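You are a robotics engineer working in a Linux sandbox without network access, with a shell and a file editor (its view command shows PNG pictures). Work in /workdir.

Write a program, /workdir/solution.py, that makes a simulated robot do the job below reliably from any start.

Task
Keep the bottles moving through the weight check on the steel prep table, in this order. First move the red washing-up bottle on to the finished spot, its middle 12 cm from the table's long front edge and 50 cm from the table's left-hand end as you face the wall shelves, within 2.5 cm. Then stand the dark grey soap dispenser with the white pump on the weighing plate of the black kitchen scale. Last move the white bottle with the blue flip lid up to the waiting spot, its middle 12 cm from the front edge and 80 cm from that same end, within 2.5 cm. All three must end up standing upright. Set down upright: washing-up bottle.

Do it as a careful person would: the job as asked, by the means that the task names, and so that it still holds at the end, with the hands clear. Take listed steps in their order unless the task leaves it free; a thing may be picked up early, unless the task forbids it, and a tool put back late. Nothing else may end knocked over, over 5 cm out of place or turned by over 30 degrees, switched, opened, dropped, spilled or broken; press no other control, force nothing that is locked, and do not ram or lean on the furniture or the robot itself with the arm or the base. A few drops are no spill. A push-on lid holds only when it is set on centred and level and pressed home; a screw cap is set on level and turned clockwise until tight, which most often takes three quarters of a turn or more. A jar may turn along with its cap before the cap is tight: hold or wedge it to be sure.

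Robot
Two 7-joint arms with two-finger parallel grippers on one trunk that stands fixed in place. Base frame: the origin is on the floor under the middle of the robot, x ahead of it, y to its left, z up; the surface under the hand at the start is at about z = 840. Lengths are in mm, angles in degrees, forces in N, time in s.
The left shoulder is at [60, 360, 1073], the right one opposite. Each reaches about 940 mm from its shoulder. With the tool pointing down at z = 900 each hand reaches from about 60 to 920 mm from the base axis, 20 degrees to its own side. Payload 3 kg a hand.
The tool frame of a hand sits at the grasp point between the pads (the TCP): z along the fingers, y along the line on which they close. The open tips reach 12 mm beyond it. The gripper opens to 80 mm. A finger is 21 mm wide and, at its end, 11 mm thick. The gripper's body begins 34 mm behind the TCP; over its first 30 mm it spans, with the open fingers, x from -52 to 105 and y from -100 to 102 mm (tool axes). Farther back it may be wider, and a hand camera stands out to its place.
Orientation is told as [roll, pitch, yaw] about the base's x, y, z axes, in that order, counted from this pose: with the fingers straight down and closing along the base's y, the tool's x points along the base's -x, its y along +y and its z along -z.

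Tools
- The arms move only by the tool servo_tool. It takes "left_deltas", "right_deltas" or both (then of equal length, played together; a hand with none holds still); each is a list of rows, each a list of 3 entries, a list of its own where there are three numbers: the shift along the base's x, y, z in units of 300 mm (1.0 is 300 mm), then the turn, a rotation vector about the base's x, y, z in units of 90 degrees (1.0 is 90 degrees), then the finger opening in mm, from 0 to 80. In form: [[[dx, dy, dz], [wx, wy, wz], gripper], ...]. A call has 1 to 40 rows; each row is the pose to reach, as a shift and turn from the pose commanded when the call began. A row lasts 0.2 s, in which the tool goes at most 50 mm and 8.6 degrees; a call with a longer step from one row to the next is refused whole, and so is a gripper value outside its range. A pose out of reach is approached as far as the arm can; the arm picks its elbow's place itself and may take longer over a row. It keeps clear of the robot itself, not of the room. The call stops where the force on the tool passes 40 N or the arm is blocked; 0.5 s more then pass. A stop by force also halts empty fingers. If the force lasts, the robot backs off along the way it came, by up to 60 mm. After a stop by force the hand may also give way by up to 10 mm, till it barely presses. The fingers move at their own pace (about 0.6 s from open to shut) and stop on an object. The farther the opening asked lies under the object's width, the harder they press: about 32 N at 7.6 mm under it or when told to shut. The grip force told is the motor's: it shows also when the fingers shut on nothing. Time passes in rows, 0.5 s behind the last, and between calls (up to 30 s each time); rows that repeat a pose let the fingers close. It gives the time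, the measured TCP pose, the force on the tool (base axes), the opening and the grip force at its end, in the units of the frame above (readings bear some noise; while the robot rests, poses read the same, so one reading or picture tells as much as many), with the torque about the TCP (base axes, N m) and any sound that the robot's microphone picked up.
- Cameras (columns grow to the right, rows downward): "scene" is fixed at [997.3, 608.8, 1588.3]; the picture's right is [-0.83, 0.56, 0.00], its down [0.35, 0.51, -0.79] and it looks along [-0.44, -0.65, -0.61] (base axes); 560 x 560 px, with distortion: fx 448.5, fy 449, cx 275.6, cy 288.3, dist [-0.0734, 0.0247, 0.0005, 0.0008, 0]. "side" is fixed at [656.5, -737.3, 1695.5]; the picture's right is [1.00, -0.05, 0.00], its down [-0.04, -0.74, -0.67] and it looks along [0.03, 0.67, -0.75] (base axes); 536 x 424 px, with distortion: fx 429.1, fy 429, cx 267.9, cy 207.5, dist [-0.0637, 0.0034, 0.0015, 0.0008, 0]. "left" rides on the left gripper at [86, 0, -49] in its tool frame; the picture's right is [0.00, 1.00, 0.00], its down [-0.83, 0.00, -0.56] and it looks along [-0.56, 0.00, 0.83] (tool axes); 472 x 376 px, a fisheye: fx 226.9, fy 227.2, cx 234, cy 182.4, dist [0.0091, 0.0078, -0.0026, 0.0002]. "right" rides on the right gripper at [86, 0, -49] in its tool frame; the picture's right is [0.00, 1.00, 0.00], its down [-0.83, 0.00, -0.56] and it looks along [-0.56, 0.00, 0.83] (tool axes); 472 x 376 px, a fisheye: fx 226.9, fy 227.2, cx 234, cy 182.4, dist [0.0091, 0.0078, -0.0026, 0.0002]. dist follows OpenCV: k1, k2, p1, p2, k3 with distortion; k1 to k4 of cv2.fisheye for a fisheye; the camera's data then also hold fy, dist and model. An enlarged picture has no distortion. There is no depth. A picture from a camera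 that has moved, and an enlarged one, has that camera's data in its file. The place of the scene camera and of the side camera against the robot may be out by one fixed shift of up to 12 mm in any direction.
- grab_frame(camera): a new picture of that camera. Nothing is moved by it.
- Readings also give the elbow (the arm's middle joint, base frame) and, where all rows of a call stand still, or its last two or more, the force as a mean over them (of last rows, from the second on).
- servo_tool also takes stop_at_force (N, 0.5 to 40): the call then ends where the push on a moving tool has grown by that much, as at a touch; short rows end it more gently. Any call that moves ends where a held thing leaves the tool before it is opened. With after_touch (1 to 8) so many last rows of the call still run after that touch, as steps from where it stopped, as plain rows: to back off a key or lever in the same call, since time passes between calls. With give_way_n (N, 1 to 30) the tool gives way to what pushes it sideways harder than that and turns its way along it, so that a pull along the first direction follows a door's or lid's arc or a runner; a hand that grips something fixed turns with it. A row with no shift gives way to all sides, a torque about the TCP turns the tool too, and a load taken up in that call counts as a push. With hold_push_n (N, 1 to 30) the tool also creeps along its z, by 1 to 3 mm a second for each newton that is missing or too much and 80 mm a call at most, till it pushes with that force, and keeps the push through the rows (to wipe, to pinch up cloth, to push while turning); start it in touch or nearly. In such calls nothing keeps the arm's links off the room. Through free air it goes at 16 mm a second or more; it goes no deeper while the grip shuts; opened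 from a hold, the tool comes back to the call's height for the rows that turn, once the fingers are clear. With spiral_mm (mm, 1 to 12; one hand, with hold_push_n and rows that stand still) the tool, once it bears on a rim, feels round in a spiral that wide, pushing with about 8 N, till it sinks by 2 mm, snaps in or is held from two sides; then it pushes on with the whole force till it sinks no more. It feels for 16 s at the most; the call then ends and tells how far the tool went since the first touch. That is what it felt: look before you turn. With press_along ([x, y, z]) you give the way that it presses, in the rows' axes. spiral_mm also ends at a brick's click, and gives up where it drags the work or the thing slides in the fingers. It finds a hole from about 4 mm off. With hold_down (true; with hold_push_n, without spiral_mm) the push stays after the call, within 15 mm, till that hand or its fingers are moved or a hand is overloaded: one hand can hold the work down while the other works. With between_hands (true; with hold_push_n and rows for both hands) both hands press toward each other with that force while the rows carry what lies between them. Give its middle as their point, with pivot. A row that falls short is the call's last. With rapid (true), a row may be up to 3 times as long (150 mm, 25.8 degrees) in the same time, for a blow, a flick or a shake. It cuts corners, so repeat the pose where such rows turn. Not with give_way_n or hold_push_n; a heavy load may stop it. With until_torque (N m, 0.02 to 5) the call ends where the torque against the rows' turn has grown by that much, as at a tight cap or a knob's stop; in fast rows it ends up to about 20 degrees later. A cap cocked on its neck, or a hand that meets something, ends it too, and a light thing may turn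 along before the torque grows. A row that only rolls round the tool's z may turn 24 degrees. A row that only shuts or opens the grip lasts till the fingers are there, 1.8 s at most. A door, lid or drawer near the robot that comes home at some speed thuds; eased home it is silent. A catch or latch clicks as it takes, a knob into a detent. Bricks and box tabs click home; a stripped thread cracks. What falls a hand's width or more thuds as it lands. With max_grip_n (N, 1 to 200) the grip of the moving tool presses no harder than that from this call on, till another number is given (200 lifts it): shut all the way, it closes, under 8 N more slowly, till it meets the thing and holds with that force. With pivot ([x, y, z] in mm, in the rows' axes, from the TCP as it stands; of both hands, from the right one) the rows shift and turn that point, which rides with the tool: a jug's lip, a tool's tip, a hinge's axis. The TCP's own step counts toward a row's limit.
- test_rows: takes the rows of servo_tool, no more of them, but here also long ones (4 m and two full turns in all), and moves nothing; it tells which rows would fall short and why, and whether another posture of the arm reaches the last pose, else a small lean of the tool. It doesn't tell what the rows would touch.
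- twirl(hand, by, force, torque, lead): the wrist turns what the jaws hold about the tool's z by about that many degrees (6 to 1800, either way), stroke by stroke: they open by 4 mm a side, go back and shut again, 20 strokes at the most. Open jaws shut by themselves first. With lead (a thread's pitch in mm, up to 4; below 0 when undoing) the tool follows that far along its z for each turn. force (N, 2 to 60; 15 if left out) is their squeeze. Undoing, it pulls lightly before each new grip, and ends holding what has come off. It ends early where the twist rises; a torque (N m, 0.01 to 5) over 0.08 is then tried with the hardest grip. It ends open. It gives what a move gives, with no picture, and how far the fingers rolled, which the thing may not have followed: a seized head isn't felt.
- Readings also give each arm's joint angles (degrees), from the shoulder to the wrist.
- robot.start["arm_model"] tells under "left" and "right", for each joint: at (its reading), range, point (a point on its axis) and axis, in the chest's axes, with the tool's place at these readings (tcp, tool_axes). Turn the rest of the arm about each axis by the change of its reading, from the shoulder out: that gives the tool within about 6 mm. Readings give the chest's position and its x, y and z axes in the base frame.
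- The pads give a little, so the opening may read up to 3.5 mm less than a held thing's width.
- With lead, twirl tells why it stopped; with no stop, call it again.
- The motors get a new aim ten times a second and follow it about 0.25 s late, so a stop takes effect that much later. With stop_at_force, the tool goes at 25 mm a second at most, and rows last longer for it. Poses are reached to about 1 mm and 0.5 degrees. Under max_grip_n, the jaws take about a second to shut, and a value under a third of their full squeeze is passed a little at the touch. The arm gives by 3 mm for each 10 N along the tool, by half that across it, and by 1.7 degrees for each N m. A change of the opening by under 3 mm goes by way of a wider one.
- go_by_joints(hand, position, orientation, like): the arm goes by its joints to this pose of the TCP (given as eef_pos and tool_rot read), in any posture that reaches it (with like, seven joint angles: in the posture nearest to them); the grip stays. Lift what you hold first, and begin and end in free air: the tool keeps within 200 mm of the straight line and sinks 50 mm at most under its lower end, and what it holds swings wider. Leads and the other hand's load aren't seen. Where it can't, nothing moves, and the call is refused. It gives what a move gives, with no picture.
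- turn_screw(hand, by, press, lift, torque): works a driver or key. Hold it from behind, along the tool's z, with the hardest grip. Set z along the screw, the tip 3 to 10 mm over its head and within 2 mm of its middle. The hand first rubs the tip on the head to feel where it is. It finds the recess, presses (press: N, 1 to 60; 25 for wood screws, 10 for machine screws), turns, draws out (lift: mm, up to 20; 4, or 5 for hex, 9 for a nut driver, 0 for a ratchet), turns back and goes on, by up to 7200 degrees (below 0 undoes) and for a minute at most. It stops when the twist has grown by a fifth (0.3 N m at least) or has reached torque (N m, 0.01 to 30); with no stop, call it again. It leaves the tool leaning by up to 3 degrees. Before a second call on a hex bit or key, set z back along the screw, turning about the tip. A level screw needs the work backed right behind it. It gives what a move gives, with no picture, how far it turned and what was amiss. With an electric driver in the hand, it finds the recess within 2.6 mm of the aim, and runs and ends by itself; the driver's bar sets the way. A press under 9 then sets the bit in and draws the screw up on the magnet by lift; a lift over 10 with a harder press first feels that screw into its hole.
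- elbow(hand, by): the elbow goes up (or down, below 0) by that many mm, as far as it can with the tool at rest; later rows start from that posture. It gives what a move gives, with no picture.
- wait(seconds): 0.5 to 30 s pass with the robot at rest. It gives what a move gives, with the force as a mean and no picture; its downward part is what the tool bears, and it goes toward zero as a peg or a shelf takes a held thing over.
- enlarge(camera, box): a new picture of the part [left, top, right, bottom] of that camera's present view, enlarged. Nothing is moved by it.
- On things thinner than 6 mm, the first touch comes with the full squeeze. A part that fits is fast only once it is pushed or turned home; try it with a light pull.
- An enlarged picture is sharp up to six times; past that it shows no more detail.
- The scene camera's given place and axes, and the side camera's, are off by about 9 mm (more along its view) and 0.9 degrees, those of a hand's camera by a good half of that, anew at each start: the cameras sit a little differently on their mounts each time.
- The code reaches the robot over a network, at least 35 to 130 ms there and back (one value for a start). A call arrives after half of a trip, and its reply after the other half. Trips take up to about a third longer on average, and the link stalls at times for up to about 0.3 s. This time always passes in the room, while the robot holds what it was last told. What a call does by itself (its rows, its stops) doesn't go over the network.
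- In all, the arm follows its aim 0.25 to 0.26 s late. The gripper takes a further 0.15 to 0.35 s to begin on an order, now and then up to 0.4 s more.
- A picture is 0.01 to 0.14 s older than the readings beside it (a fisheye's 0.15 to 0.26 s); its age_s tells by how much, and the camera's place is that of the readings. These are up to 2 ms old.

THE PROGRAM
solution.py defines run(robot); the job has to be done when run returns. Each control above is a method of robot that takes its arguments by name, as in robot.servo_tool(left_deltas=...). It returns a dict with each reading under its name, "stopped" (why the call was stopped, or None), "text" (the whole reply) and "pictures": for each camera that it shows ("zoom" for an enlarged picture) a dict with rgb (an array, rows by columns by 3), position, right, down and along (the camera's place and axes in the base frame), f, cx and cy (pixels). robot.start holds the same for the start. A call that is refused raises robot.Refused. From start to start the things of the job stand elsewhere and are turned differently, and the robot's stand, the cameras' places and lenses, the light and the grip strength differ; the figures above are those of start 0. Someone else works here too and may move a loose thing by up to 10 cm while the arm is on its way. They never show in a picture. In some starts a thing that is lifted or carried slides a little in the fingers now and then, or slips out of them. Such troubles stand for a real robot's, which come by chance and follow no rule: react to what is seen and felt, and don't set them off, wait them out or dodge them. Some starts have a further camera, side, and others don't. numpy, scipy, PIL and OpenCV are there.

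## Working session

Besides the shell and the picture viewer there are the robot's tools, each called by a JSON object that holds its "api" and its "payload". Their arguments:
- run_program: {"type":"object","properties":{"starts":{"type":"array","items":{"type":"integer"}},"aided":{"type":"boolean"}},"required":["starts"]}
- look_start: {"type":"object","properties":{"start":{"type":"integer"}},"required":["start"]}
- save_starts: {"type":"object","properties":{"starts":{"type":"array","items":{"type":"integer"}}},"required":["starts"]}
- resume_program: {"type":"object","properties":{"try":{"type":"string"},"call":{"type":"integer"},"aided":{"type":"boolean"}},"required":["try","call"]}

Start 0 reads:
t: 0.0
left_eef_pos: [618.2, 260.3, 1087.0]
left_tool_rot: [0.0, 0.0, 0.0]
left_force: [-0.2, -1.1, -0.7]
left_torque: [-0.03, 0.01, 0.0]
left_width: 80.0
left_grip_force: 0.0
left_joint angles: [6.6, 2.7, 3.5, 112.9, -0.2, 64.5, 10.3]
left_elbow: [155.7, 345.3, 1385.9]
right_eef_pos: [494.5, -285.4, 1136.7]
right_tool_rot: [0.0, 0.0, 0.0]
right_force: [0.2, 0.0, 0.7]
right_torque: [0.04, -0.02, 0.0]
right_width: 79.9
right_grip_force: 0.0
right_joint angles: [4.4, -21.1, 4.7, 131.0, 1.8, 70.0, 8.2]
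right_elbow: [20.5, -358.1, 1398.9]
chest position: [0.2, -0.0, 1073.1]
chest axes: [[1.0, 0.0, 0.0], [0.0, 1.0, 0.0], [0.0, 0.0, 1.0]]
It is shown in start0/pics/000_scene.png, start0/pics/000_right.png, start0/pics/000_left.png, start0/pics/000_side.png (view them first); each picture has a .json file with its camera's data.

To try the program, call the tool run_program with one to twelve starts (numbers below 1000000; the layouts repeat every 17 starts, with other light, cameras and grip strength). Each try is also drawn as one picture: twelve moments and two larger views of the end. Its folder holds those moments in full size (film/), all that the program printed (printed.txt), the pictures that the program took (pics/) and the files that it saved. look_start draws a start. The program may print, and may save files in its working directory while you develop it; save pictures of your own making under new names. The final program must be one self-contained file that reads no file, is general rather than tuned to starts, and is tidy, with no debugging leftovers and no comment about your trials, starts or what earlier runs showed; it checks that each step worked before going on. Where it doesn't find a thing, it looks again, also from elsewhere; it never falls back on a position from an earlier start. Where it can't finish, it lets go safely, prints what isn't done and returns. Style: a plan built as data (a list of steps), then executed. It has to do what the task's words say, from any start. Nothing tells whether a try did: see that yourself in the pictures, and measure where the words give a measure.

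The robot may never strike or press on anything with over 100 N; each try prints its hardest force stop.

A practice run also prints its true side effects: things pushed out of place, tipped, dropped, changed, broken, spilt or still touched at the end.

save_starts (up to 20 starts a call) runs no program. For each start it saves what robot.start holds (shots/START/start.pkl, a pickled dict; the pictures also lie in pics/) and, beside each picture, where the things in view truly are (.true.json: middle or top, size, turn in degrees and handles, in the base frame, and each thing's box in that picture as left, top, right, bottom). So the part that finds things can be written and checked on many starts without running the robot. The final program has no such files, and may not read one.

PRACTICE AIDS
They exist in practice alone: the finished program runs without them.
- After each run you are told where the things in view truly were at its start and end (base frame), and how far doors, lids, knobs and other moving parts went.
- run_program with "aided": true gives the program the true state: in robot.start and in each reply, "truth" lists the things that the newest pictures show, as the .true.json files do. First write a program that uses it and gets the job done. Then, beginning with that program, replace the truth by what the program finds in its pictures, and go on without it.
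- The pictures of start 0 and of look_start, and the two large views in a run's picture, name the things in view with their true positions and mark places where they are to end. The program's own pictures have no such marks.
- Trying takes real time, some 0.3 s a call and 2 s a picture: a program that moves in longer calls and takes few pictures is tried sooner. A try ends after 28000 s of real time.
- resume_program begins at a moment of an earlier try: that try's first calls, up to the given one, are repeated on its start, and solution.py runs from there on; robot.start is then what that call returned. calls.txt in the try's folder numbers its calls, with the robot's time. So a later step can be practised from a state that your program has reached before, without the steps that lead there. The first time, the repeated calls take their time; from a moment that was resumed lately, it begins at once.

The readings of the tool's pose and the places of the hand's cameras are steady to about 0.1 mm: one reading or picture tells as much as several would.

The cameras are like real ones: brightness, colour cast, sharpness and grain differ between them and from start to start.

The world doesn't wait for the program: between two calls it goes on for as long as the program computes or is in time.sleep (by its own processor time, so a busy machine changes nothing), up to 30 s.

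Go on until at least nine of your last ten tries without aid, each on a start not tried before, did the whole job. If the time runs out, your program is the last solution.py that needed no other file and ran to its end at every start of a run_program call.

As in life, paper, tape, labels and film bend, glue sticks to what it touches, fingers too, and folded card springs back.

```bash
cd /workdir; ls -laR . | head -50; cat start0/pics/*.json; nproc; free -g; python3 -c "import cv2, scipy, numpy; print(cv2.__version__, scipy.__version__, numpy.__version__)"; pip list 2>/dev/null
```

```text
.:
total 16
drwxr-xr-x  4 agent agent 4096 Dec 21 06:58 .
drwxr-xr-x 22 root  root  4096 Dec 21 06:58 ..
drwxr-xr-x  2 agent agent 4096 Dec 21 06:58 pics
drwxr-xr-x  3 agent agent 4096 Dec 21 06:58 start0

./pics:
total 8
drwxr-xr-x 2 agent agent 4096 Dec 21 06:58 .
drwxr-xr-x 4 agent agent 4096 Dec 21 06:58 ..

./start0:
total 12
drwxr-xr-x 3 agent agent 4096 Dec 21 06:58 .
drwxr-xr-x 4 agent agent 4096 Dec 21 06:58 ..
drwxr-xr-x 2 agent agent 4096 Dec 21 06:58 pics

./start0/pics:
total 1268
drwxr-xr-x 2 agent agent   4096 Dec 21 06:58 .
drwxr-xr-x 3 agent agent   4096 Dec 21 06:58 ..
-rw-r--r-- 1 agent agent    269 Jan  1  1970 000_left.json
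-rw-r--r-- 1 agent agent 258833 Jan  1  1970 000_left.png
-rw-r--r-- 1 agent agent    267 Jan  1  1970 000_right.json
-rw-r--r-- 1 agent agent 232877 Jan  1  1970 000_right.png
-rw-r--r-- 1 agent agent    272 Jan  1  1970 000_scene.json
-rw-r--r-- 1 agent agent 443953 Jan  1  1970 000_scene.png
-rw-r--r-- 1 agent agent    275 Jan  1  1970 000_side.json
-rw-r--r-- 1 agent agent 331757 Jan  1  1970 000_side.png
{"position": [532.1, 261.3, 1135.9], "right": [0.0003, 1.0, 0.0005], "down": [0.8266, -0.0004, 0.5629], "along": [0.5629, 0.0003, -0.8266], "f": 226.9, "cx": 234.0, "cy": 182.4, "fy": 227.2, "dist": [0.0091, 0.0078, -0.0026, 0.0002], "model": "fisheye", "age_s": 0.182}{"position": [408.3, -285.9, 1185.7], "right": [-0.0002, 1.0, 0.0], "down": [0.8263, 0.0002, 0.5633], "along": [0.5633, 0.0002, -0.8263], "f": 226.9, "cx": 234.0, "cy": 182.4, "fy": 227.2, "dist": [0.0091, 0.0078, -0.0026, 0.0002], "model": "fisheye", "age_s": 0.166}{"position": [997.3, 608.8, 1588.3], "right": [-0.8271, 0.562, 0.0], "down": [0.3456, 0.5087, -0.7885], "along": [-0.4432, -0.6522, -0.615], "f": 448.5, "cx": 275.6, "cy": 288.3, "fy": 449.0, "dist": [-0.0734, 0.0247, 0.0005, 0.0008, 0], "model": "radial", "age_s": 0.083}{"position": [656.5, -737.3, 1695.5], "right": [0.9987, -0.0504, 0.0], "down": [-0.0376, -0.7447, -0.6664], "along": [0.0336, 0.6655, -0.7456], "f": 429.1, "cx": 267.9, "cy": 207.5, "fy": 429.0, "dist": [-0.0637, 0.0034, 0.0015, 0.0008, 0], "model": "radial", "age_s": 0.109}2
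               total        used        free      shared  buff/cache   available
Mem:               3           0           3           0           0           3
Swap:              0           0           0
4.12.0 1.16.1 2.3.5
```

View /workdir/start0/pics/000_scene.png

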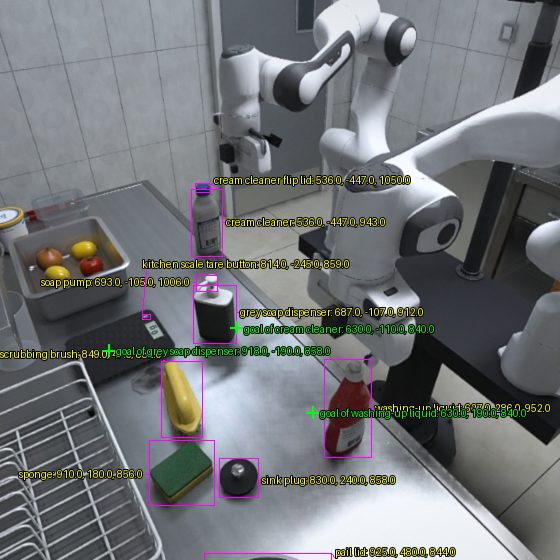

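View /workdir/start0/pics/000_side.png

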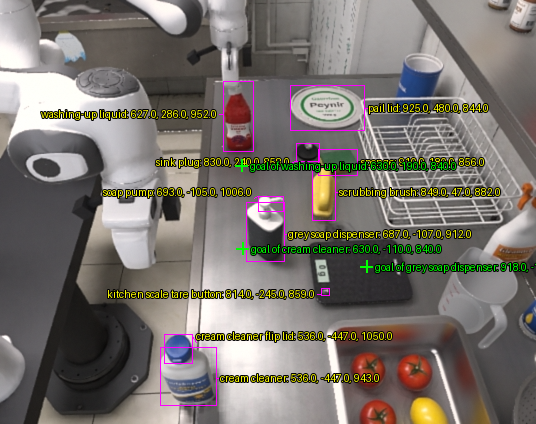

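View /workdir/start0/pics/000_left.png

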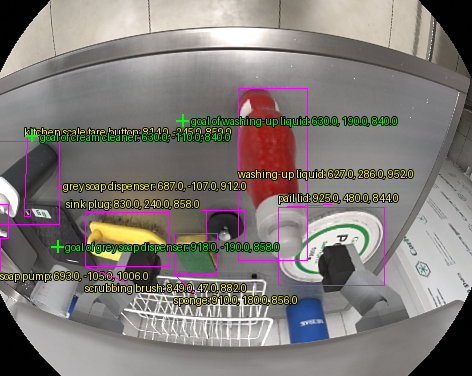

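View /workdir/start0/pics/000_right.png

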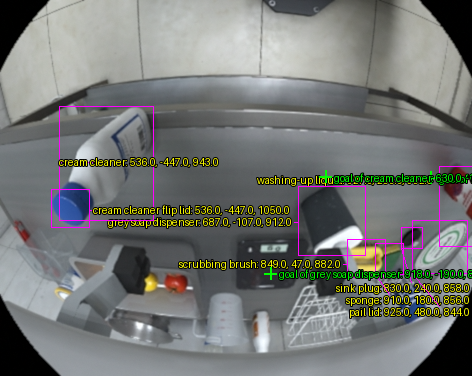

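{"api": "save_starts", "payload": {"starts": [0,1,2,3,4,5,6,7,8,9,10,11,12,13,14,15,16]}}

```text
shots/0: start.pkl, pics/000_scene.true.json, pics/000_right.true.json, pics/000_left.true.json, pics/000_side.true.json
shots/1: start.pkl, pics/000_scene.true.json, pics/000_right.true.json, pics/000_left.true.json, pics/000_side.true.json
shots/2: start.pkl, pics/000_scene.true.json, pics/000_right.true.json, pics/000_left.true.json, pics/000_side.true.json
shots/3: start.pkl, pics/000_scene.true.json, pics/000_right.true.json, pics/000_left.true.json, pics/000_side.true.json
shots/4: start.pkl, pics/000_scene.true.json, pics/000_right.true.json, pics/000_left.true.json, pics/000_side.true.json
shots/5: start.pkl, pics/000_scene.true.json, pics/000_right.true.json, pics/000_left.true.json, pics/000_side.true.json
shots/6: start.pkl, pics/000_scene.true.json, pics/000_right.true.json, pics/000_left.true.json, pics/000_side.true.json
shots/7: start.pkl, pics/000_scene.true.json, pics/000_right.true.json, pics/000_left.true.json, pics/000_side.true.json
shots/8: start.pkl, pics/000_scene.true.json, pics/000_right.true.json, pics/000_left.true.json, pics/000_side.true.json
shots/9: start.pkl, pics/000_scene.true.json, pics/000_right.true.json, pics/000_left.true.json, pics/000_side.true.json
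shots/10: start.pkl, pics/000_scene.true.json, pics/000_right.true.json, pics/000_left.true.json, pics/000_side.true.json
shots/11: start.pkl, pics/000_scene.true.json, pics/000_right.true.json, pics/000_left.true.json, pics/000_side.true.json
shots/12: start.pkl, pics/000_scene.true.json, pics/000_right.true.json, pics/000_left.true.json, pics/000_side.true.json
shots/13: start.pkl, pics/000_scene.true.json, pics/000_right.true.json, pics/000_left.true.json, pics/000_side.true.json
shots/14: start.pkl, pics/000_scene.true.json, pics/000_right.true.json, pics/000_left.true.json, pics/000_side.true.json
shots/15: start.pkl, pics/000_scene.true.json, pics/000_right.true.json, pics/000_left.true.json, pics/000_side.true.json
shots/16: start.pkl, pics/000_scene.true.json, pics/000_right.true.json, pics/000_left.true.json, pics/000_side.true.json
```

```bash
cd /workdir; ls shots/0 shots/0/pics; cat shots/0/pics/000_scene.true.json; echo; python3 -c "
import pickle
d=pickle.load(open('shots/0/start.pkl','rb'))
for k,v in d.items():
    if k=='pictures':
        for c,p in v.items(): print(c,{a:(b.shape if a=='rgb' else b) for a,b in p.items()})
    else: print(k,repr(v))
"
```

```text
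shots/0:
pics
start.pkl

shots/0/pics:
000_left.json
000_left.png
000_left.true.json
000_right.json
000_right.png
000_right.true.json
000_scene.json
000_scene.png
000_scene.true.json
000_side.json
000_side.png
000_side.true.json
{"time_s": 0.0, "things": [{"name": "washing-up liquid", "centre": [627.0, 286.0, 952.0], "size": [78.0, 50.0, 225.0], "yaw": 0.0, "tilt": 0, "foot_top_z": [840.0, 1065.0], "box": [324, 359, 371, 457]}, {"name": "front of the prep table", "top": [640.0, -180.0, 840.0], "size": [220.0, 1600.0], "yaw": 0.0}, {"name": "grey soap dispenser", "centre": [687.0, -107.0, 912.0], "size": [87.0, 56.0, 144.0], "yaw": 130.0, "tilt": 0, "foot_top_z": [840.0, 984.0], "box": [193, 285, 236, 343]}, {"name": "kitchen scale pan", "top": [918.0, -190.0, 858.0], "size": [146.0, 140.0], "yaw": -90.0}, {"name": "cream cleaner", "centre": [536.0, -447.0, 943.0], "size": [80.0, 46.0, 205.0], "yaw": 0.0, "tilt": 0, "foot_top_z": [840.0, 1045.0], "box": [191, 189, 222, 256]}, {"name": "cream cleaner flip lid", "centre": [536.0, -447.0, 1050.0], "handles": [[536.0, -469.0, 1047.0]], "moves": "turns", "axis": [-1.0, 0.0, 0.0], "pivot": [536.0, -427.0, 1047.0], "now": -0.0, "shut_open": [0.0, 150.0], "box": [195, 183, 210, 192]}, {"name": "soap pump", "centre": [693.0, -105.0, 1006.0], "moves": "slides", "axis": [0.0, 0.0, -1.0], "now": -0.0, "shut_open": [0.0, 13.0], "box": [196, 275, 217, 291]}, {"name": "sink plug", "centre": [830.0, 240.0, 858.0], "size": [69.0, 69.0, 37.0], "yaw": 0.0, "tilt": 0, "foot_top_z": [840.0, 877.0], "box": [219, 458, 258, 497]}, {"name": "scrubbing brush", "centre": [849.0, 47.0, 882.0], "size": [163.0, 63.0, 84.0], "yaw": 80.0, "tilt": 0, "foot_top_z": [840.0, 924.0], "handles": [[848.0, 37.0, 915.0]], "box": [161, 361, 202, 437]}, {"name": "sponge",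 "centre": [910.0, 180.0, 856.0], "corners": [[949.0, 217.0, 843.0], [861.0, 202.0, 843.0], [871.0, 143.0, 843.0], [959.0, 158.0, 857.0]], "top_z": 872.0, "box": [149, 440, 214, 505]}, {"name": "kitchen scale tare button", "centre": [814.0, -245.0, 859.0], "handles": [[814.0, -245.0, 861.0]], "moves": "slides", "axis": [0.0, 0.0, -1.0], "now": -0.0, "shut_open": [0.0, 2.0], "box": [142, 314, 150, 319]}, {"name": "pail lid", "centre": [925.0, 480.0, 844.0], "size": [250.0, 250.0, 8.0], "yaw": 0.0, "tilt": 0, "foot_top_z": [840.0, 848.0], "box": [204, 553, 331, 584]}]}
stopped None
text 't: 0.0\nleft_eef_pos: [618.2, 260.3, 1087.0]\nleft_tool_rot: [0.0, 0.0, 0.0]\nleft_force: [-0.2, -1.1, -0.7]\nleft_torque: [-0.03, 0.01, 0.0]\nleft_width: 80.0\nleft_grip_force: 0.0\nleft_joint angles: [6.6, 2.7, 3.5, 112.9, -0.2, 64.5, 10.3]\nleft_elbow: [155.7, 345.3, 1385.9]\nright_eef_pos: [494.5, -285.4, 1136.7]\nright_tool_rot: [0.0, 0.0, 0.0]\nright_force: [0.2, 0.0, 0.7]\nright_torque: [0.04, -0.02, 0.0]\nright_width: 79.9\nright_grip_force: 0.0\nright_joint angles: [4.4, -21.1, 4.7, 131.0, 1.8, 70.0, 8.2]\nright_elbow: [20.5, -358.1, 1398.9]\nchest position: [0.2, -0.0, 1073.1]\nchest axes: [[1.0, 0.0, 0.0], [0.0, 1.0, 0.0], [0.0, 0.0, 1.0]]'
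t 0.0
left_eef_pos [618.2, 260.3, 1087.0]
left_tool_rot [0.0, 0.0, 0.0]
left_force [-0.2, -1.1, -0.7]
left_torque [-0.03, 0.01, 0.0]
left_width 80.0
left_grip_force 0.0
left_joint angles [6.6, 2.7, 3.5, 112.9, -0.2, 64.5, 10.3]
left_elbow [155.7, 345.3, 1385.9]
right_eef_pos [494.5, -285.4, 1136.7]
right_tool_rot [0.0, 0.0, 0.0]
right_force [0.2, 0.0, 0.7]
right_torque [0.04, -0.02, 0.0]
right_width 79.9
right_grip_force 0.0
right_joint angles [4.4, -21.1, 4.7, 131.0, 1.8, 70.0, 8.2]
right_elbow [20.5, -358.1, 1398.9]
chest position [0.2, -0.0, 1073.1]
chest axes [[1.0, 0.0, 0.0], [0.0, 1.0, 0.0], [0.0, 0.0, 1.0]]
scene {'position': array([ 997.3,  608.8, 1588.3]), 'right': array([-0.8271,  0.562 ,  0.    ]), 'down': array([ 0.3456,  0.5087, -0.7885]), 'along': array([-0.4432, -0.6522, -0.615 ]), 'f': 448.5, 'cx': 275.6, 'cy': 288.3, 'fy': 449.0, 'dist': array([-0.0734,  0.0247,  0.0005,  0.0008,  0.    ]), 'model': 'radial', 'age_s': 0.083, 'rgb': (560, 560, 3)}
right {'position': array([ 408.3, -285.9, 1185.7]), 'right': array([-2.e-04,  1.e+00,  0.e+00]), 'down': array([8.263e-01, 2.000e-04, 5.633e-01]), 'along': array([ 5.633e-01,  2.000e-04, -8.263e-01]), 'f': 226.9, 'cx': 234.0, 'cy': 182.4, 'fy': 227.2, 'dist': array([ 0.0091,  0.0078, -0.0026,  0.0002]), 'model': 'fisheye', 'age_s': 0.166, 'rgb': (376, 472, 3)}
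left {'position': array([ 532.1,  261.3, 1135.9]), 'right': array([3.e-04, 1.e+00, 5.e-04]), 'down': array([ 8.266e-01, -4.000e-04,  5.629e-01]), 'along': array([ 5.629e-01,  3.000e-04, -8.266e-01]), 'f': 226.9, 'cx': 234.0, 'cy': 182.4, 'fy': 227.2, 'dist': array([ 0.0091,  0.0078, -0.0026,  0.0002]), 'model': 'fisheye', 'age_s': 0.182, 'rgb': (376, 472, 3)}
side {'position': array([ 656.5, -737.3, 1695.5]), 'right': array([ 0.9987, -0.0504,  0.    ]), 'down': array([-0.0376, -0.7447, -0.6664]), 'along': array([ 0.0336,  0.6655, -0.7456]), 'f': 429.1, 'cx': 267.9, 'cy': 207.5, 'fy': 429.0, 'dist': array([-0.0637,  0.0034,  0.0015,  0.0008,  0.    ]), 'model': 'radial', 'age_s': 0.109, 'rgb': (424, 536, 3)}
arm_model {'left': {'at': [6.63, 2.67, 3.55, 112.86, -0.18, 64.47, 10.25], 'range': [[-164.0, 164.0], [-99.0, 99.0], [-164.0, 164.0], [6.0, 174.0], [-164.0, 164.0], [-33.0, 179.0], [-209.0, 119.0]], 'point': [[60.0, 360.0, 0.0], [60.0, 360.0, 0.0], [74.6, 358.3, 315.7], [155.7, 343.7, 311.8], [531.8, 276.0, 220.8], [531.8, 276.0, 220.8], [618.4, 260.3, 113.8]], 'axis': [[0.0, 0.0, -1.0], [0.1155, 0.9933, 0.0], [-0.0463, 0.0054, -0.9989], [0.1766, 0.9843, -0.0029], [-0.888, 0.1606, 0.4309], [0.178, 0.984, 0.0], [-0.0001, 0.0, 1.0]], 'slides': [False, False, False, False, False, False, False], 'tcp': [618.4, 260.3, 13.8], 'tool_axes': [[-1.0, 0.0001, -0.0001], [0.0001, 1.0, 0.0], [0.0001, 0.0, -1.0]]}, 'right': {'at': [4.41, -21.06, 4.73, 131.0, 1.79, 70.01, 8.22], 'range': [[-164.0, 164.0], [-99.0, 99.0], [-164.0, 164.0], [6.0, 174.0], [-164.0, 164.0], [-33.0, 179.0], [-209.0, 119.0]], 'point': [[60.0, -360.0, 0.0], [60.0, -360.0, 0.0], [-53.2, -368.7, 294.9], [22.8, -356.0, 324.4], [407.4, -297.9, 270.6], [407.4, -297.9, 270.6], [494.5, -285.3, 163.6]], 'axis': [[0.0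, 0.0, 1.0], [-0.077, 0.997, 0.0], [-0.3583, -0.0277, 0.9332], [-0.1535, 0.9877, -0.0296], [0.9301, 0.1343, -0.342], [-0.143, 0.9897, -0.0002], [-0.0001, -0.0003, -1.0]], 'slides': [False, False, False, False, False, False, False], 'tcp': [494.5, -285.4, 63.6], 'tool_axes': [[-1.0, 0.0, 0.0001], [0.0, 1.0, -0.0003], [-0.0001, -0.0003, -1.0]]}}
```

```bash
cd /workdir; mkdir -p dev viz; cat > dev/summ.py <<'E'
import pickle,json,glob,sys,numpy as np
for s in range(17):
    d=pickle.load(open(f'shots/{s}/start.pkl','rb'))
    T={}
    for f in glob.glob(f'shots/{s}/pics/*.true.json'):
        for t in json.load(open(f))['things']: T[t['name']]=t
    print('==',s,list(d['pictures']),d['left_eef_pos'],d['left_tool_rot'],d['right_eef_pos'],d['right_tool_rot'],d['chest position'], d['pictures']['scene']['position'],d['pictures']['scene']['rgb'].shape,d['pictures']['left']['rgb'].shape,d['pictures']['left']['model'],d['pictures']['left']['f'])
    for n,t in T.items():
        print('   ',n,t.get('centre',t.get('top')),t.get('size'),t.get('yaw'))
E
python3 dev/summ.py
python3 - <<'E'
import pickle,numpy as np,cv2
for cam in ['scene','left','right','side']:
    ims=[]
    for s in range(17):
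        d=pickle.load(open(f'/workdir/shots/{s}/start.pkl','rb'))
        if cam not in d['pictures']: continue
        im=d['pictures'][cam]['rgb'][:,:,::-1].copy()
        h,w=im.shape[:2]; k=min(500/w,500/h)
        im=cv2.resize(im,None,fx=k,fy=k,interpolation=cv2.INTER_AREA)
        c=np.zeros((500,500,3),np.uint8); c[:im.shape[0],:im.shape[1]]=im
        cv2.putText(c,str(s),(5,25),0,1,(0,255,255),2); ims.append(c)
    while len(ims)%9: ims.append(np.zeros((500,500,3),np.uint8))
    for j in range(len(ims)//9):
        cv2.imwrite(f'/workdir/viz/m_{cam}{j}.jpg',np.vstack([np.hstack(ims[9*j+3*r:9*j+3*r+3]) for r in range(3)]))
E
ls viz
```

```text
== 0 ['scene', 'right', 'left', 'side'] [618.2, 260.3, 1087.0] [0.0, 0.0, 0.0] [494.5, -285.4, 1136.7] [0.0, 0.0, 0.0] [0.2, -0.0, 1073.1] [ 997.3  608.8 1588.3] (560, 560, 3) (376, 472, 3) fisheye 226.9
    washing-up liquid [627.0, 286.0, 952.0] [78.0, 50.0, 225.0] 0.0
    front of the prep table [640.0, -180.0, 840.0] [220.0, 1600.0] 0.0
    grey soap dispenser [687.0, -107.0, 912.0] [87.0, 56.0, 144.0] 130.0
    kitchen scale pan [918.0, -190.0, 858.0] [146.0, 140.0] -90.0
    cream cleaner [536.0, -447.0, 943.0] [80.0, 46.0, 205.0] 0.0
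    cream cleaner flip lid [536.0, -447.0, 1050.0] None None
    soap pump [693.0, -105.0, 1006.0] None None
    sink plug [830.0, 240.0, 858.0] [69.0, 69.0, 37.0] 0.0
    scrubbing brush [849.0, 47.0, 882.0] [163.0, 63.0, 84.0] 80.0
    sponge [910.0, 180.0, 856.0] None None
    kitchen scale tare button [814.0, -245.0, 859.0] None None
    pail lid [925.0, 480.0, 844.0] [250.0, 250.0, 8.0] 0.0
== 1 ['scene', 'right', 'left', 'side'] [517.2, 113.9, 1170.9] [0.0, 0.0, 0.0] [582.6, -376.5, 1125.0] [0.0, 0.0, 0.0] [0.1, -0.1, 1072.9] [ 732.1  978.1 1677.8] (560, 560, 3) (376, 472, 3) fisheye 226.9
    washing-up liquid [548.0, -68.0, 952.0] [78.0, 50.0, 225.0] 0.0
    front of the prep table [640.0, -130.0, 840.0] [220.0, 1600.0] 0.0
    grey soap dispenser [613.0, -150.0, 912.0] [87.0, 56.0, 144.0] -169.0
    kitchen scale pan [918.0, -140.0, 858.0] [146.0, 140.0] -90.0
    cream cleaner [698.0, -400.0, 943.0] [80.0, 46.0, 205.0] 0.0
    cream cleaner flip lid [698.0, -400.0, 1050.0] None None
    soap pump [615.0, -144.0, 1006.0] None None
    tomato [870.0, -470.0, 869.0] [67.0, 66.0, 51.0] 80.0
    kitchen scale tare button [814.0, -195.0, 859.0] None None
    lemon [870.0, -560.0, 872.0] [85.0, 58.0, 56.0] 160.0
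    steel pan [920.0, -470.0, 890.0] [325.0, 265.0, 100.0] -90.0
    scrubbing brush [849.0, 97.0, 882.0] [163.0, 63.0, 84.0] 80.0
== 2 ['scene', 'right', 'left', 'side'] [609.5, 220.2, 1155.3] [0.0, 0.0, 0.0] [585.5, -231.9, 1162.9] [0.0, 0.0, 0.0] [0.1, 0.1, 1073.1] [ 823.8  994.5 1660.4] (560, 560, 3) (376, 472, 3) fisheye 226.9
    washing-up liquid [763.0, 278.0, 952.0] [78.0, 50.0, 225.0] 0.0
    front of the prep table [690.0, -130.0, 840.0] [220.0, 1600.0] 0.0
    grey soap dispenser [752.0, -67.0, 912.0] [87.0, 56.0, 144.0] 91.0
    kitchen scale pan [968.0, -140.0, 858.0] [146.0, 140.0] -90.0
    cream cleaner [669.0, -363.0, 943.0] [80.0, 46.0, 205.0] 0.0
    cream cleaner flip lid [669.0, -363.0, 1050.0] None None
    soap pump [758.0, -70.0, 1006.0] None None
    kitchen scale tare button [864.0, -195.0, 859.0] None None
    sink plug [880.0, 290.0, 858.0] [69.0, 69.0, 37.0] 0.0
    scrubbing brush [899.0, 97.0, 882.0] [163.0, 63.0, 84.0] 80.0
== 3 ['scene', 'right', 'left', 'side'] [482.6, 262.3, 1127.7] [0.0, 0.0, 0.0] [645.2, -149.8, 1148.5] [0.0, 0.0, 0.0] [0.0, -0.0, 1073.1] [ 476.6 1796.6 2148. ] (560, 560, 3) (376, 472, 3) fisheye 226.9
    washing-up liquid [693.0, 365.0, 952.0] [78.0, 50.0, 225.0] 0.0
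    front of the prep table [640.0, -80.0, 840.0] [220.0, 1600.0] 0.0
    grey soap dispenser [723.0, 44.0, 912.0] [87.0, 56.0, 144.0] -109.0
    kitchen scale pan [918.0, -90.0, 858.0] [146.0, 140.0] -90.0
    cream cleaner [731.0, -180.0, 943.0] [80.0, 46.0, 205.0] 0.0
    cream cleaner flip lid [731.0, -180.0, 1050.0] None None
    soap pump [718.0, 49.0, 1006.0] None None
    kitchen scale tare button [814.0, -145.0, 859.0] None None
    kitchen scale [900.0, -90.0, 849.0] [170.0, 220.0, 18.0] -90.0
    tomato [870.0, -420.0, 869.0] [67.0, 66.0, 51.0] 80.0
    scrubbing brush [849.0, 147.0, 882.0] [163.0, 63.0, 84.0] 80.0
== 4 ['scene', 'right', 'left', 'side'] [607.4, 173.2, 1159.4] [0.0, 0.0, 0.0] [606.8, -319.2, 1190.3] [0.0, 0.0, 0.0] [0.0, 0.1, 1072.9] [ 702.6 -718.7 1575.2] (560, 560, 3) (376, 472, 3) fisheye 226.9
    washing-up liquid [672.0, -32.0, 952.0] [78.0, 50.0, 225.0] 0.0
    front of the prep table [640.0, -130.0, 840.0] [220.0, 1600.0] 0.0
    grey soap dispenser [615.0, -143.0, 912.0] [87.0, 56.0, 144.0] 34.0
    kitchen scale pan [918.0, -140.0, 858.0] [146.0, 140.0] -90.0
    cream cleaner [602.0, -328.0, 943.0] [80.0, 46.0, 205.0] 0.0
    cream cleaner flip lid [602.0, -328.0, 1050.0] None None
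    soap pump [616.0, -150.0, 1006.0] None None
    scrubbing brush [849.0, 97.0, 882.0] [163.0, 63.0, 84.0] 80.0
    sink plug [830.0, 290.0, 858.0] [69.0, 69.0, 37.0] 0.0
    kitchen scale tare button [814.0, -195.0, 859.0] None None
    tomato [870.0, -470.0, 869.0] [67.0, 66.0, 51.0] 80.0
    sponge [910.0, 230.0, 856.0] None None
== 5 ['scene', 'right', 'left', 'side'] [411.8, 589.2, 1096.1] [0.0, 0.0, 0.0] [576.4, -297.5, 1125.5] [0.0, 0.0, 0.0] [-0.1, 0.0, 1073.0] [ 450.6  807.1 1684.2] (560, 560, 3) (376, 472, 3) fisheye 226.9
    washing-up liquid [658.0, -39.0, 952.0] [78.0, 50.0, 225.0] 0.0
    front of the prep table [640.0, -130.0, 840.0] [220.0, 1600.0] 0.0
    grey soap dispenser [688.0, -335.0, 912.0] [87.0, 56.0, 144.0] 45.0
    kitchen scale pan [918.0, -140.0, 858.0] [146.0, 140.0] -90.0
    cream cleaner [554.0, -375.0, 943.0] [80.0, 46.0, 205.0] 0.0
    cream cleaner flip lid [554.0, -375.0, 1050.0] None None
    soap pump [690.0, -341.0, 1006.0] None None
    kitchen scale tare button [814.0, -195.0, 859.0] None None
    tomato [870.0, -470.0, 869.0] [67.0, 66.0, 51.0] 80.0
== 6 ['scene', 'right', 'left', 'side'] [666.3, 131.4, 1174.9] [0.0, 0.0, 0.0] [515.0, -372.1, 1104.6] [0.0, 0.0, 0.0] [0.1, 0.2, 1072.9] [ 763.6 -868.5 1574.2] (560, 560, 3) (376, 472, 3) fisheye 226.9
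    washing-up liquid [661.0, 131.0, 952.0] [78.0, 50.0, 225.0] 0.0
    front of the prep table [640.0, -130.0, 840.0] [220.0, 1600.0] 0.0
    grey soap dispenser [706.0, -400.0, 912.0] [87.0, 56.0, 144.0] -37.0
    kitchen scale pan [918.0, -140.0, 858.0] [146.0, 140.0] -90.0
    cream cleaner [541.0, -482.0, 943.0] [80.0, 46.0, 205.0] 0.0
    cream cleaner flip lid [541.0, -482.0, 1050.0] None None
    soap pump [700.0, -403.0, 1006.0] None None
    scrubbing brush [849.0, 97.0, 882.0] [163.0, 63.0, 84.0] 80.0
    sink plug [830.0, 290.0, 858.0] [69.0, 69.0, 37.0] 0.0
    sponge [910.0, 230.0, 856.0] None None
    kitchen scale tare button [814.0, -195.0, 859.0] None None
    tomato [870.0, -470.0, 869.0] [67.0, 66.0, 51.0] 80.0
== 7 ['scene', 'right', 'left', 'side'] [576.4, 118.4, 1169.2] [0.0, 0.0, 0.0] [578.0, -333.2, 1126.9] [0.0, 0.0, 0.0] [-0.1, 0.1, 1072.9] [1065.8 -750.2 1538.4] (560, 560, 3) (376, 472, 3) fisheye 226.9
    washing-up liquid [716.0, 70.0, 952.0] [78.0, 50.0, 225.0] 0.0
    front of the prep table [640.0, -130.0, 840.0] [220.0, 1600.0] 0.0
    grey soap dispenser [638.0, -329.0, 912.0] [87.0, 56.0, 144.0] -109.0
    kitchen scale pan [918.0, -140.0, 858.0] [146.0, 140.0] -90.0
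    cream cleaner [573.0, -433.0, 943.0] [80.0, 46.0, 205.0] 0.0
    cream cleaner flip lid [573.0, -433.0, 1050.0] None None
    soap pump [633.0, -324.0, 1006.0] None None
    kitchen scale tare button [814.0, -195.0, 859.0] None None
    tomato [870.0, -470.0, 869.0] [67.0, 66.0, 51.0] 80.0
    scrubbing brush [849.0, 97.0, 882.0] [163.0, 63.0, 84.0] 80.0
    sink plug [830.0, 290.0, 858.0] [69.0, 69.0, 37.0] 0.0
    lemon [870.0, -560.0, 872.0] [85.0, 58.0, 56.0] 160.0
    steel pan [920.0, -470.0, 890.0] [325.0, 265.0, 100.0] -90.0
== 8 ['scene', 'right', 'left', 'side'] [398.7, 608.1, 1084.8] [0.0, 0.0, 0.0] [487.3, -240.4, 1100.7] [0.0, 0.0, 0.0] [0.0, 0.1, 1073.1] [ 726.5  872.5 1679.3] (560, 560, 3) (376, 472, 3) fisheye 226.9
    washing-up liquid [708.0, 102.0, 952.0] [78.0, 50.0, 225.0] 0.0
    front of the prep table [640.0, -180.0, 840.0] [220.0, 1600.0] 0.0
    grey soap dispenser [716.0, -136.0, 912.0] [87.0, 56.0, 144.0] -127.0
    kitchen scale pan [918.0, -190.0, 858.0] [146.0, 140.0] -90.0
    cream cleaner [607.0, -357.0, 943.0] [80.0, 46.0, 205.0] 0.0
    cream cleaner flip lid [607.0, -357.0, 1050.0] None None
    soap pump [713.0, -130.0, 1006.0] None None
    kitchen scale tare button [814.0, -245.0, 859.0] None None
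== 9 ['scene', 'right', 'left', 'side'] [653.4, 215.3, 1088.2] [0.0, 0.0, 0.0] [539.6, -307.7, 1100.4] [0.0, 0.0, 0.0] [-0.1, 0.1, 1073.0] [ 707.4 -612.8 1696.3] (560, 560, 3) (376, 472, 3) fisheye 226.9
    washing-up liquid [550.0, 87.0, 952.0] [78.0, 50.0, 225.0] 0.0
    front of the prep table [640.0, -130.0, 840.0] [220.0, 1600.0] 0.0
    grey soap dispenser [715.0, -186.0, 912.0] [87.0, 56.0, 144.0] 56.0
    kitchen scale pan [918.0, -140.0, 858.0] [146.0, 140.0] -90.0
    cream cleaner [562.0, -371.0, 943.0] [80.0, 46.0, 205.0] 0.0
    cream cleaner flip lid [562.0, -371.0, 1050.0] None None
    soap pump [718.0, -192.0, 1006.0] None None
    sink plug [830.0, 290.0, 858.0] [69.0, 69.0, 37.0] 0.0
    scrubbing brush [849.0, 97.0, 882.0] [163.0, 63.0, 84.0] 80.0
    sponge [910.0, 230.0, 856.0] None None
    kitchen scale tare button [814.0, -195.0, 859.0] None None
    tomato [870.0, -470.0, 869.0] [67.0, 66.0, 51.0] 80.0
== 10 ['scene', 'right', 'left', 'side'] [601.3, 172.6, 1094.0] [0.0, 0.0, 0.0] [513.1, -262.9, 1177.9] [0.0, 0.0, 0.0] [0.2, 0.0, 1073.2] [ 588.  -866.6 1593.8] (560, 560, 3) (376, 472, 3) fisheye 226.9
    washing-up liquid [715.0, 119.0, 952.0] [78.0, 50.0, 225.0] 0.0
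    front of the prep table [640.0, -130.0, 840.0] [220.0, 1600.0] 0.0
    grey soap dispenser [565.0, -109.0, 912.0] [87.0, 56.0, 144.0] 178.0
    kitchen scale pan [918.0, -140.0, 858.0] [146.0, 140.0] -90.0
    cream cleaner [722.0, -515.0, 943.0] [80.0, 46.0, 205.0] 0.0
    soap pump [568.0, -103.0, 1006.0] None None
    scrubbing brush [849.0, 97.0, 882.0] [163.0, 63.0, 84.0] 80.0
    cream cleaner flip lid [722.0, -515.0, 1050.0] None None
    sink plug [830.0, 290.0, 858.0] [69.0, 69.0, 37.0] 0.0
    sponge [910.0, 230.0, 856.0] None None
    kitchen scale tare button [814.0, -195.0, 859.0] None None
== 11 ['scene', 'right', 'left', 'side'] [494.0, 179.7, 1104.7] [0.0, 0.0, 0.0] [562.6, -264.1, 1146.0] [0.0, 0.0, 0.0] [0.1, -0.1, 1073.1] [ 799.5 1321.7 1920.8] (560, 560, 3) (376, 472, 3) fisheye 226.9
    washing-up liquid [574.0, 229.0, 952.0] [78.0, 50.0, 225.0] 0.0
    front of the prep table [640.0, -80.0, 840.0] [220.0, 1600.0] 0.0
    grey soap dispenser [693.0, -75.0, 912.0] [87.0, 56.0, 144.0] 152.0
    kitchen scale pan [918.0, -90.0, 858.0] [146.0, 140.0] -90.0
    cream cleaner [559.0, -186.0, 943.0] [80.0, 46.0, 205.0] 0.0
    cream cleaner flip lid [559.0, -186.0, 1050.0] None None
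    soap pump [698.0, -71.0, 1006.0] None None
    kitchen scale tare button [814.0, -145.0, 859.0] None None
    tomato [870.0, -420.0, 869.0] [67.0, 66.0, 51.0] 80.0
    scrubbing brush [849.0, 147.0, 882.0] [163.0, 63.0, 84.0] 80.0
== 12 ['scene', 'right', 'left', 'side'] [567.6, 140.0, 1191.8] [0.0, 0.0, 0.0] [578.9, -379.9, 1164.3] [0.0, 0.0, 0.0] [0.0, -0.0, 1073.0] [ 856.1 -754.5 1599.4] (560, 560, 3) (376, 472, 3) fisheye 226.9
    washing-up liquid [644.0, 100.0, 952.0] [78.0, 50.0, 225.0] 0.0
    front of the prep table [690.0, -180.0, 840.0] [220.0, 1600.0] 0.0
    grey soap dispenser [672.0, -396.0, 912.0] [87.0, 56.0, 144.0] -170.0
    kitchen scale pan [968.0, -190.0, 858.0] [146.0, 140.0] -90.0
    cream cleaner [585.0, -200.0, 943.0] [80.0, 46.0, 205.0] 0.0
    soap pump [674.0, -390.0, 1006.0] None None
    cream cleaner flip lid [585.0, -200.0, 1050.0] None None
    kitchen scale tare button [864.0, -245.0, 859.0] None None
== 13 ['scene', 'right', 'left', 'side'] [513.8, 158.3, 1087.9] [0.0, 0.0, 0.0] [512.6, -271.6, 1144.0] [0.0, 0.0, 0.0] [0.0, -0.1, 1073.0] [ 639.7  634.  1503.7] (560, 560, 3) (376, 472, 3) fisheye 226.9
    washing-up liquid [568.0, 40.0, 952.0] [78.0, 50.0, 225.0] 0.0
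    front of the prep table [640.0, -180.0, 840.0] [220.0, 1600.0] 0.0
    grey soap dispenser [589.0, -78.0, 912.0] [87.0, 56.0, 144.0] 20.0
    kitchen scale pan [918.0, -190.0, 858.0] [146.0, 140.0] -90.0
    cream cleaner [572.0, -324.0, 943.0] [80.0, 46.0, 205.0] 0.0
    cream cleaner flip lid [572.0, -324.0, 1050.0] None None
    soap pump [588.0, -85.0, 1006.0] None None
    sink plug [830.0, 240.0, 858.0] [69.0, 69.0, 37.0] 0.0
    scrubbing brush [849.0, 47.0, 882.0] [163.0, 63.0, 84.0] 80.0
    kitchen scale tare button [814.0, -245.0, 859.0] None None
== 14 ['scene', 'right', 'left', 'side'] [628.6, 223.9, 1193.3] [0.0, 0.0, 0.0] [586.4, -265.1, 1184.9] [0.0, 0.0, 0.0] [0.0, -0.0, 1072.9] [ 909.8 -690.8 1469.6] (560, 560, 3) (376, 472, 3) fisheye 226.9
    washing-up liquid [576.0, 179.0, 952.0] [78.0, 50.0, 225.0] 0.0
    front of the prep table [640.0, -130.0, 840.0] [220.0, 1600.0] 0.0
    grey soap dispenser [567.0, -264.0, 912.0] [87.0, 56.0, 144.0] -170.0
    kitchen scale pan [918.0, -140.0, 858.0] [146.0, 140.0] -90.0
    cream cleaner [675.0, -287.0, 943.0] [80.0, 46.0, 205.0] 0.0
    cream cleaner flip lid [675.0, -287.0, 1050.0] None None
    soap pump [569.0, -258.0, 1006.0] None None
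    kitchen scale tare button [814.0, -195.0, 859.0] None None
    sink plug [830.0, 290.0, 858.0] [69.0, 69.0, 37.0] 0.0
    scrubbing brush [849.0, 97.0, 882.0] [163.0, 63.0, 84.0] 80.0
    sponge [910.0, 230.0, 856.0] None None
    tomato [870.0, -380.0, 869.0] [66.0, 66.0, 50.0] 0.0
== 15 ['scene', 'right', 'left', 'side'] [666.8, 150.4, 1170.3] [0.0, 0.0, 0.0] [532.2, -309.7, 1098.1] [0.0, 0.0, 0.0] [0.1, -0.0, 1073.0] [ 881.2 -692.3 1548.5] (560, 560, 3) (376, 472, 3) fisheye 226.9
    washing-up liquid [611.0, 82.0, 952.0] [78.0, 50.0, 225.0] 0.0
    front of the prep table [690.0, -180.0, 840.0] [220.0, 1600.0] 0.0
    grey soap dispenser [632.0, -305.0, 912.0] [87.0, 56.0, 144.0] 25.0
    kitchen scale pan [968.0, -190.0, 858.0] [146.0, 140.0] -90.0
    cream cleaner [805.0, -320.0, 943.0] [80.0, 46.0, 205.0] 0.0
    soap pump [632.0, -312.0, 1006.0] None None
    cream cleaner flip lid [805.0, -320.0, 1050.0] None None
    scrubbing brush [899.0, 47.0, 882.0] [163.0, 63.0, 84.0] 80.0
    sink plug [880.0, 240.0, 858.0] [69.0, 69.0, 37.0] 0.0
    kitchen scale tare button [864.0, -245.0, 859.0] None None
    sponge [960.0, 180.0, 856.0] None None
== 16 ['scene', 'right', 'left', 'side'] [564.1, 219.6, 1136.8] [0.0, 0.0, 0.0] [581.3, -260.1, 1124.7] [0.0, 0.0, 0.0] [-0.0, 0.1, 1072.9] [ 813.1  543.1 1666.1] (560, 560, 3) (376, 472, 3) fisheye 226.9
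    washing-up liquid [718.0, -50.0, 952.0] [78.0, 50.0, 225.0] 0.0
    front of the prep table [640.0, -130.0, 840.0] [220.0, 1600.0] 0.0
    grey soap dispenser [639.0, 61.0, 912.0] [87.0, 56.0, 144.0] -78.0
    kitchen scale pan [918.0, -140.0, 858.0] [146.0, 140.0] -90.0
    cream cleaner [692.0, -312.0, 943.0] [80.0, 46.0, 205.0] 0.0
    cream cleaner flip lid [692.0, -312.0, 1050.0] None None
    soap pump [633.0, 63.0, 1006.0] None None
    kitchen scale tare button [814.0, -195.0, 859.0] None None
    sink plug [830.0, 290.0, 858.0] [69.0, 69.0, 37.0] 0.0
    tomato [870.0, -470.0, 869.0] [67.0, 66.0, 51.0] 80.0
    scrubbing brush [849.0, 97.0, 882.0] [163.0, 63.0, 84.0] 80.0
    kitchen scale [900.0, -140.0, 849.0] [170.0, 220.0, 18.0] -90.0
    sponge [910.0, 230.0, 856.0] None None
m_left0.jpg
m_left1.jpg
m_right0.jpg
m_right1.jpg
m_scene0.jpg
m_scene1.jpg
m_side0.jpg
m_side1.jpg
```

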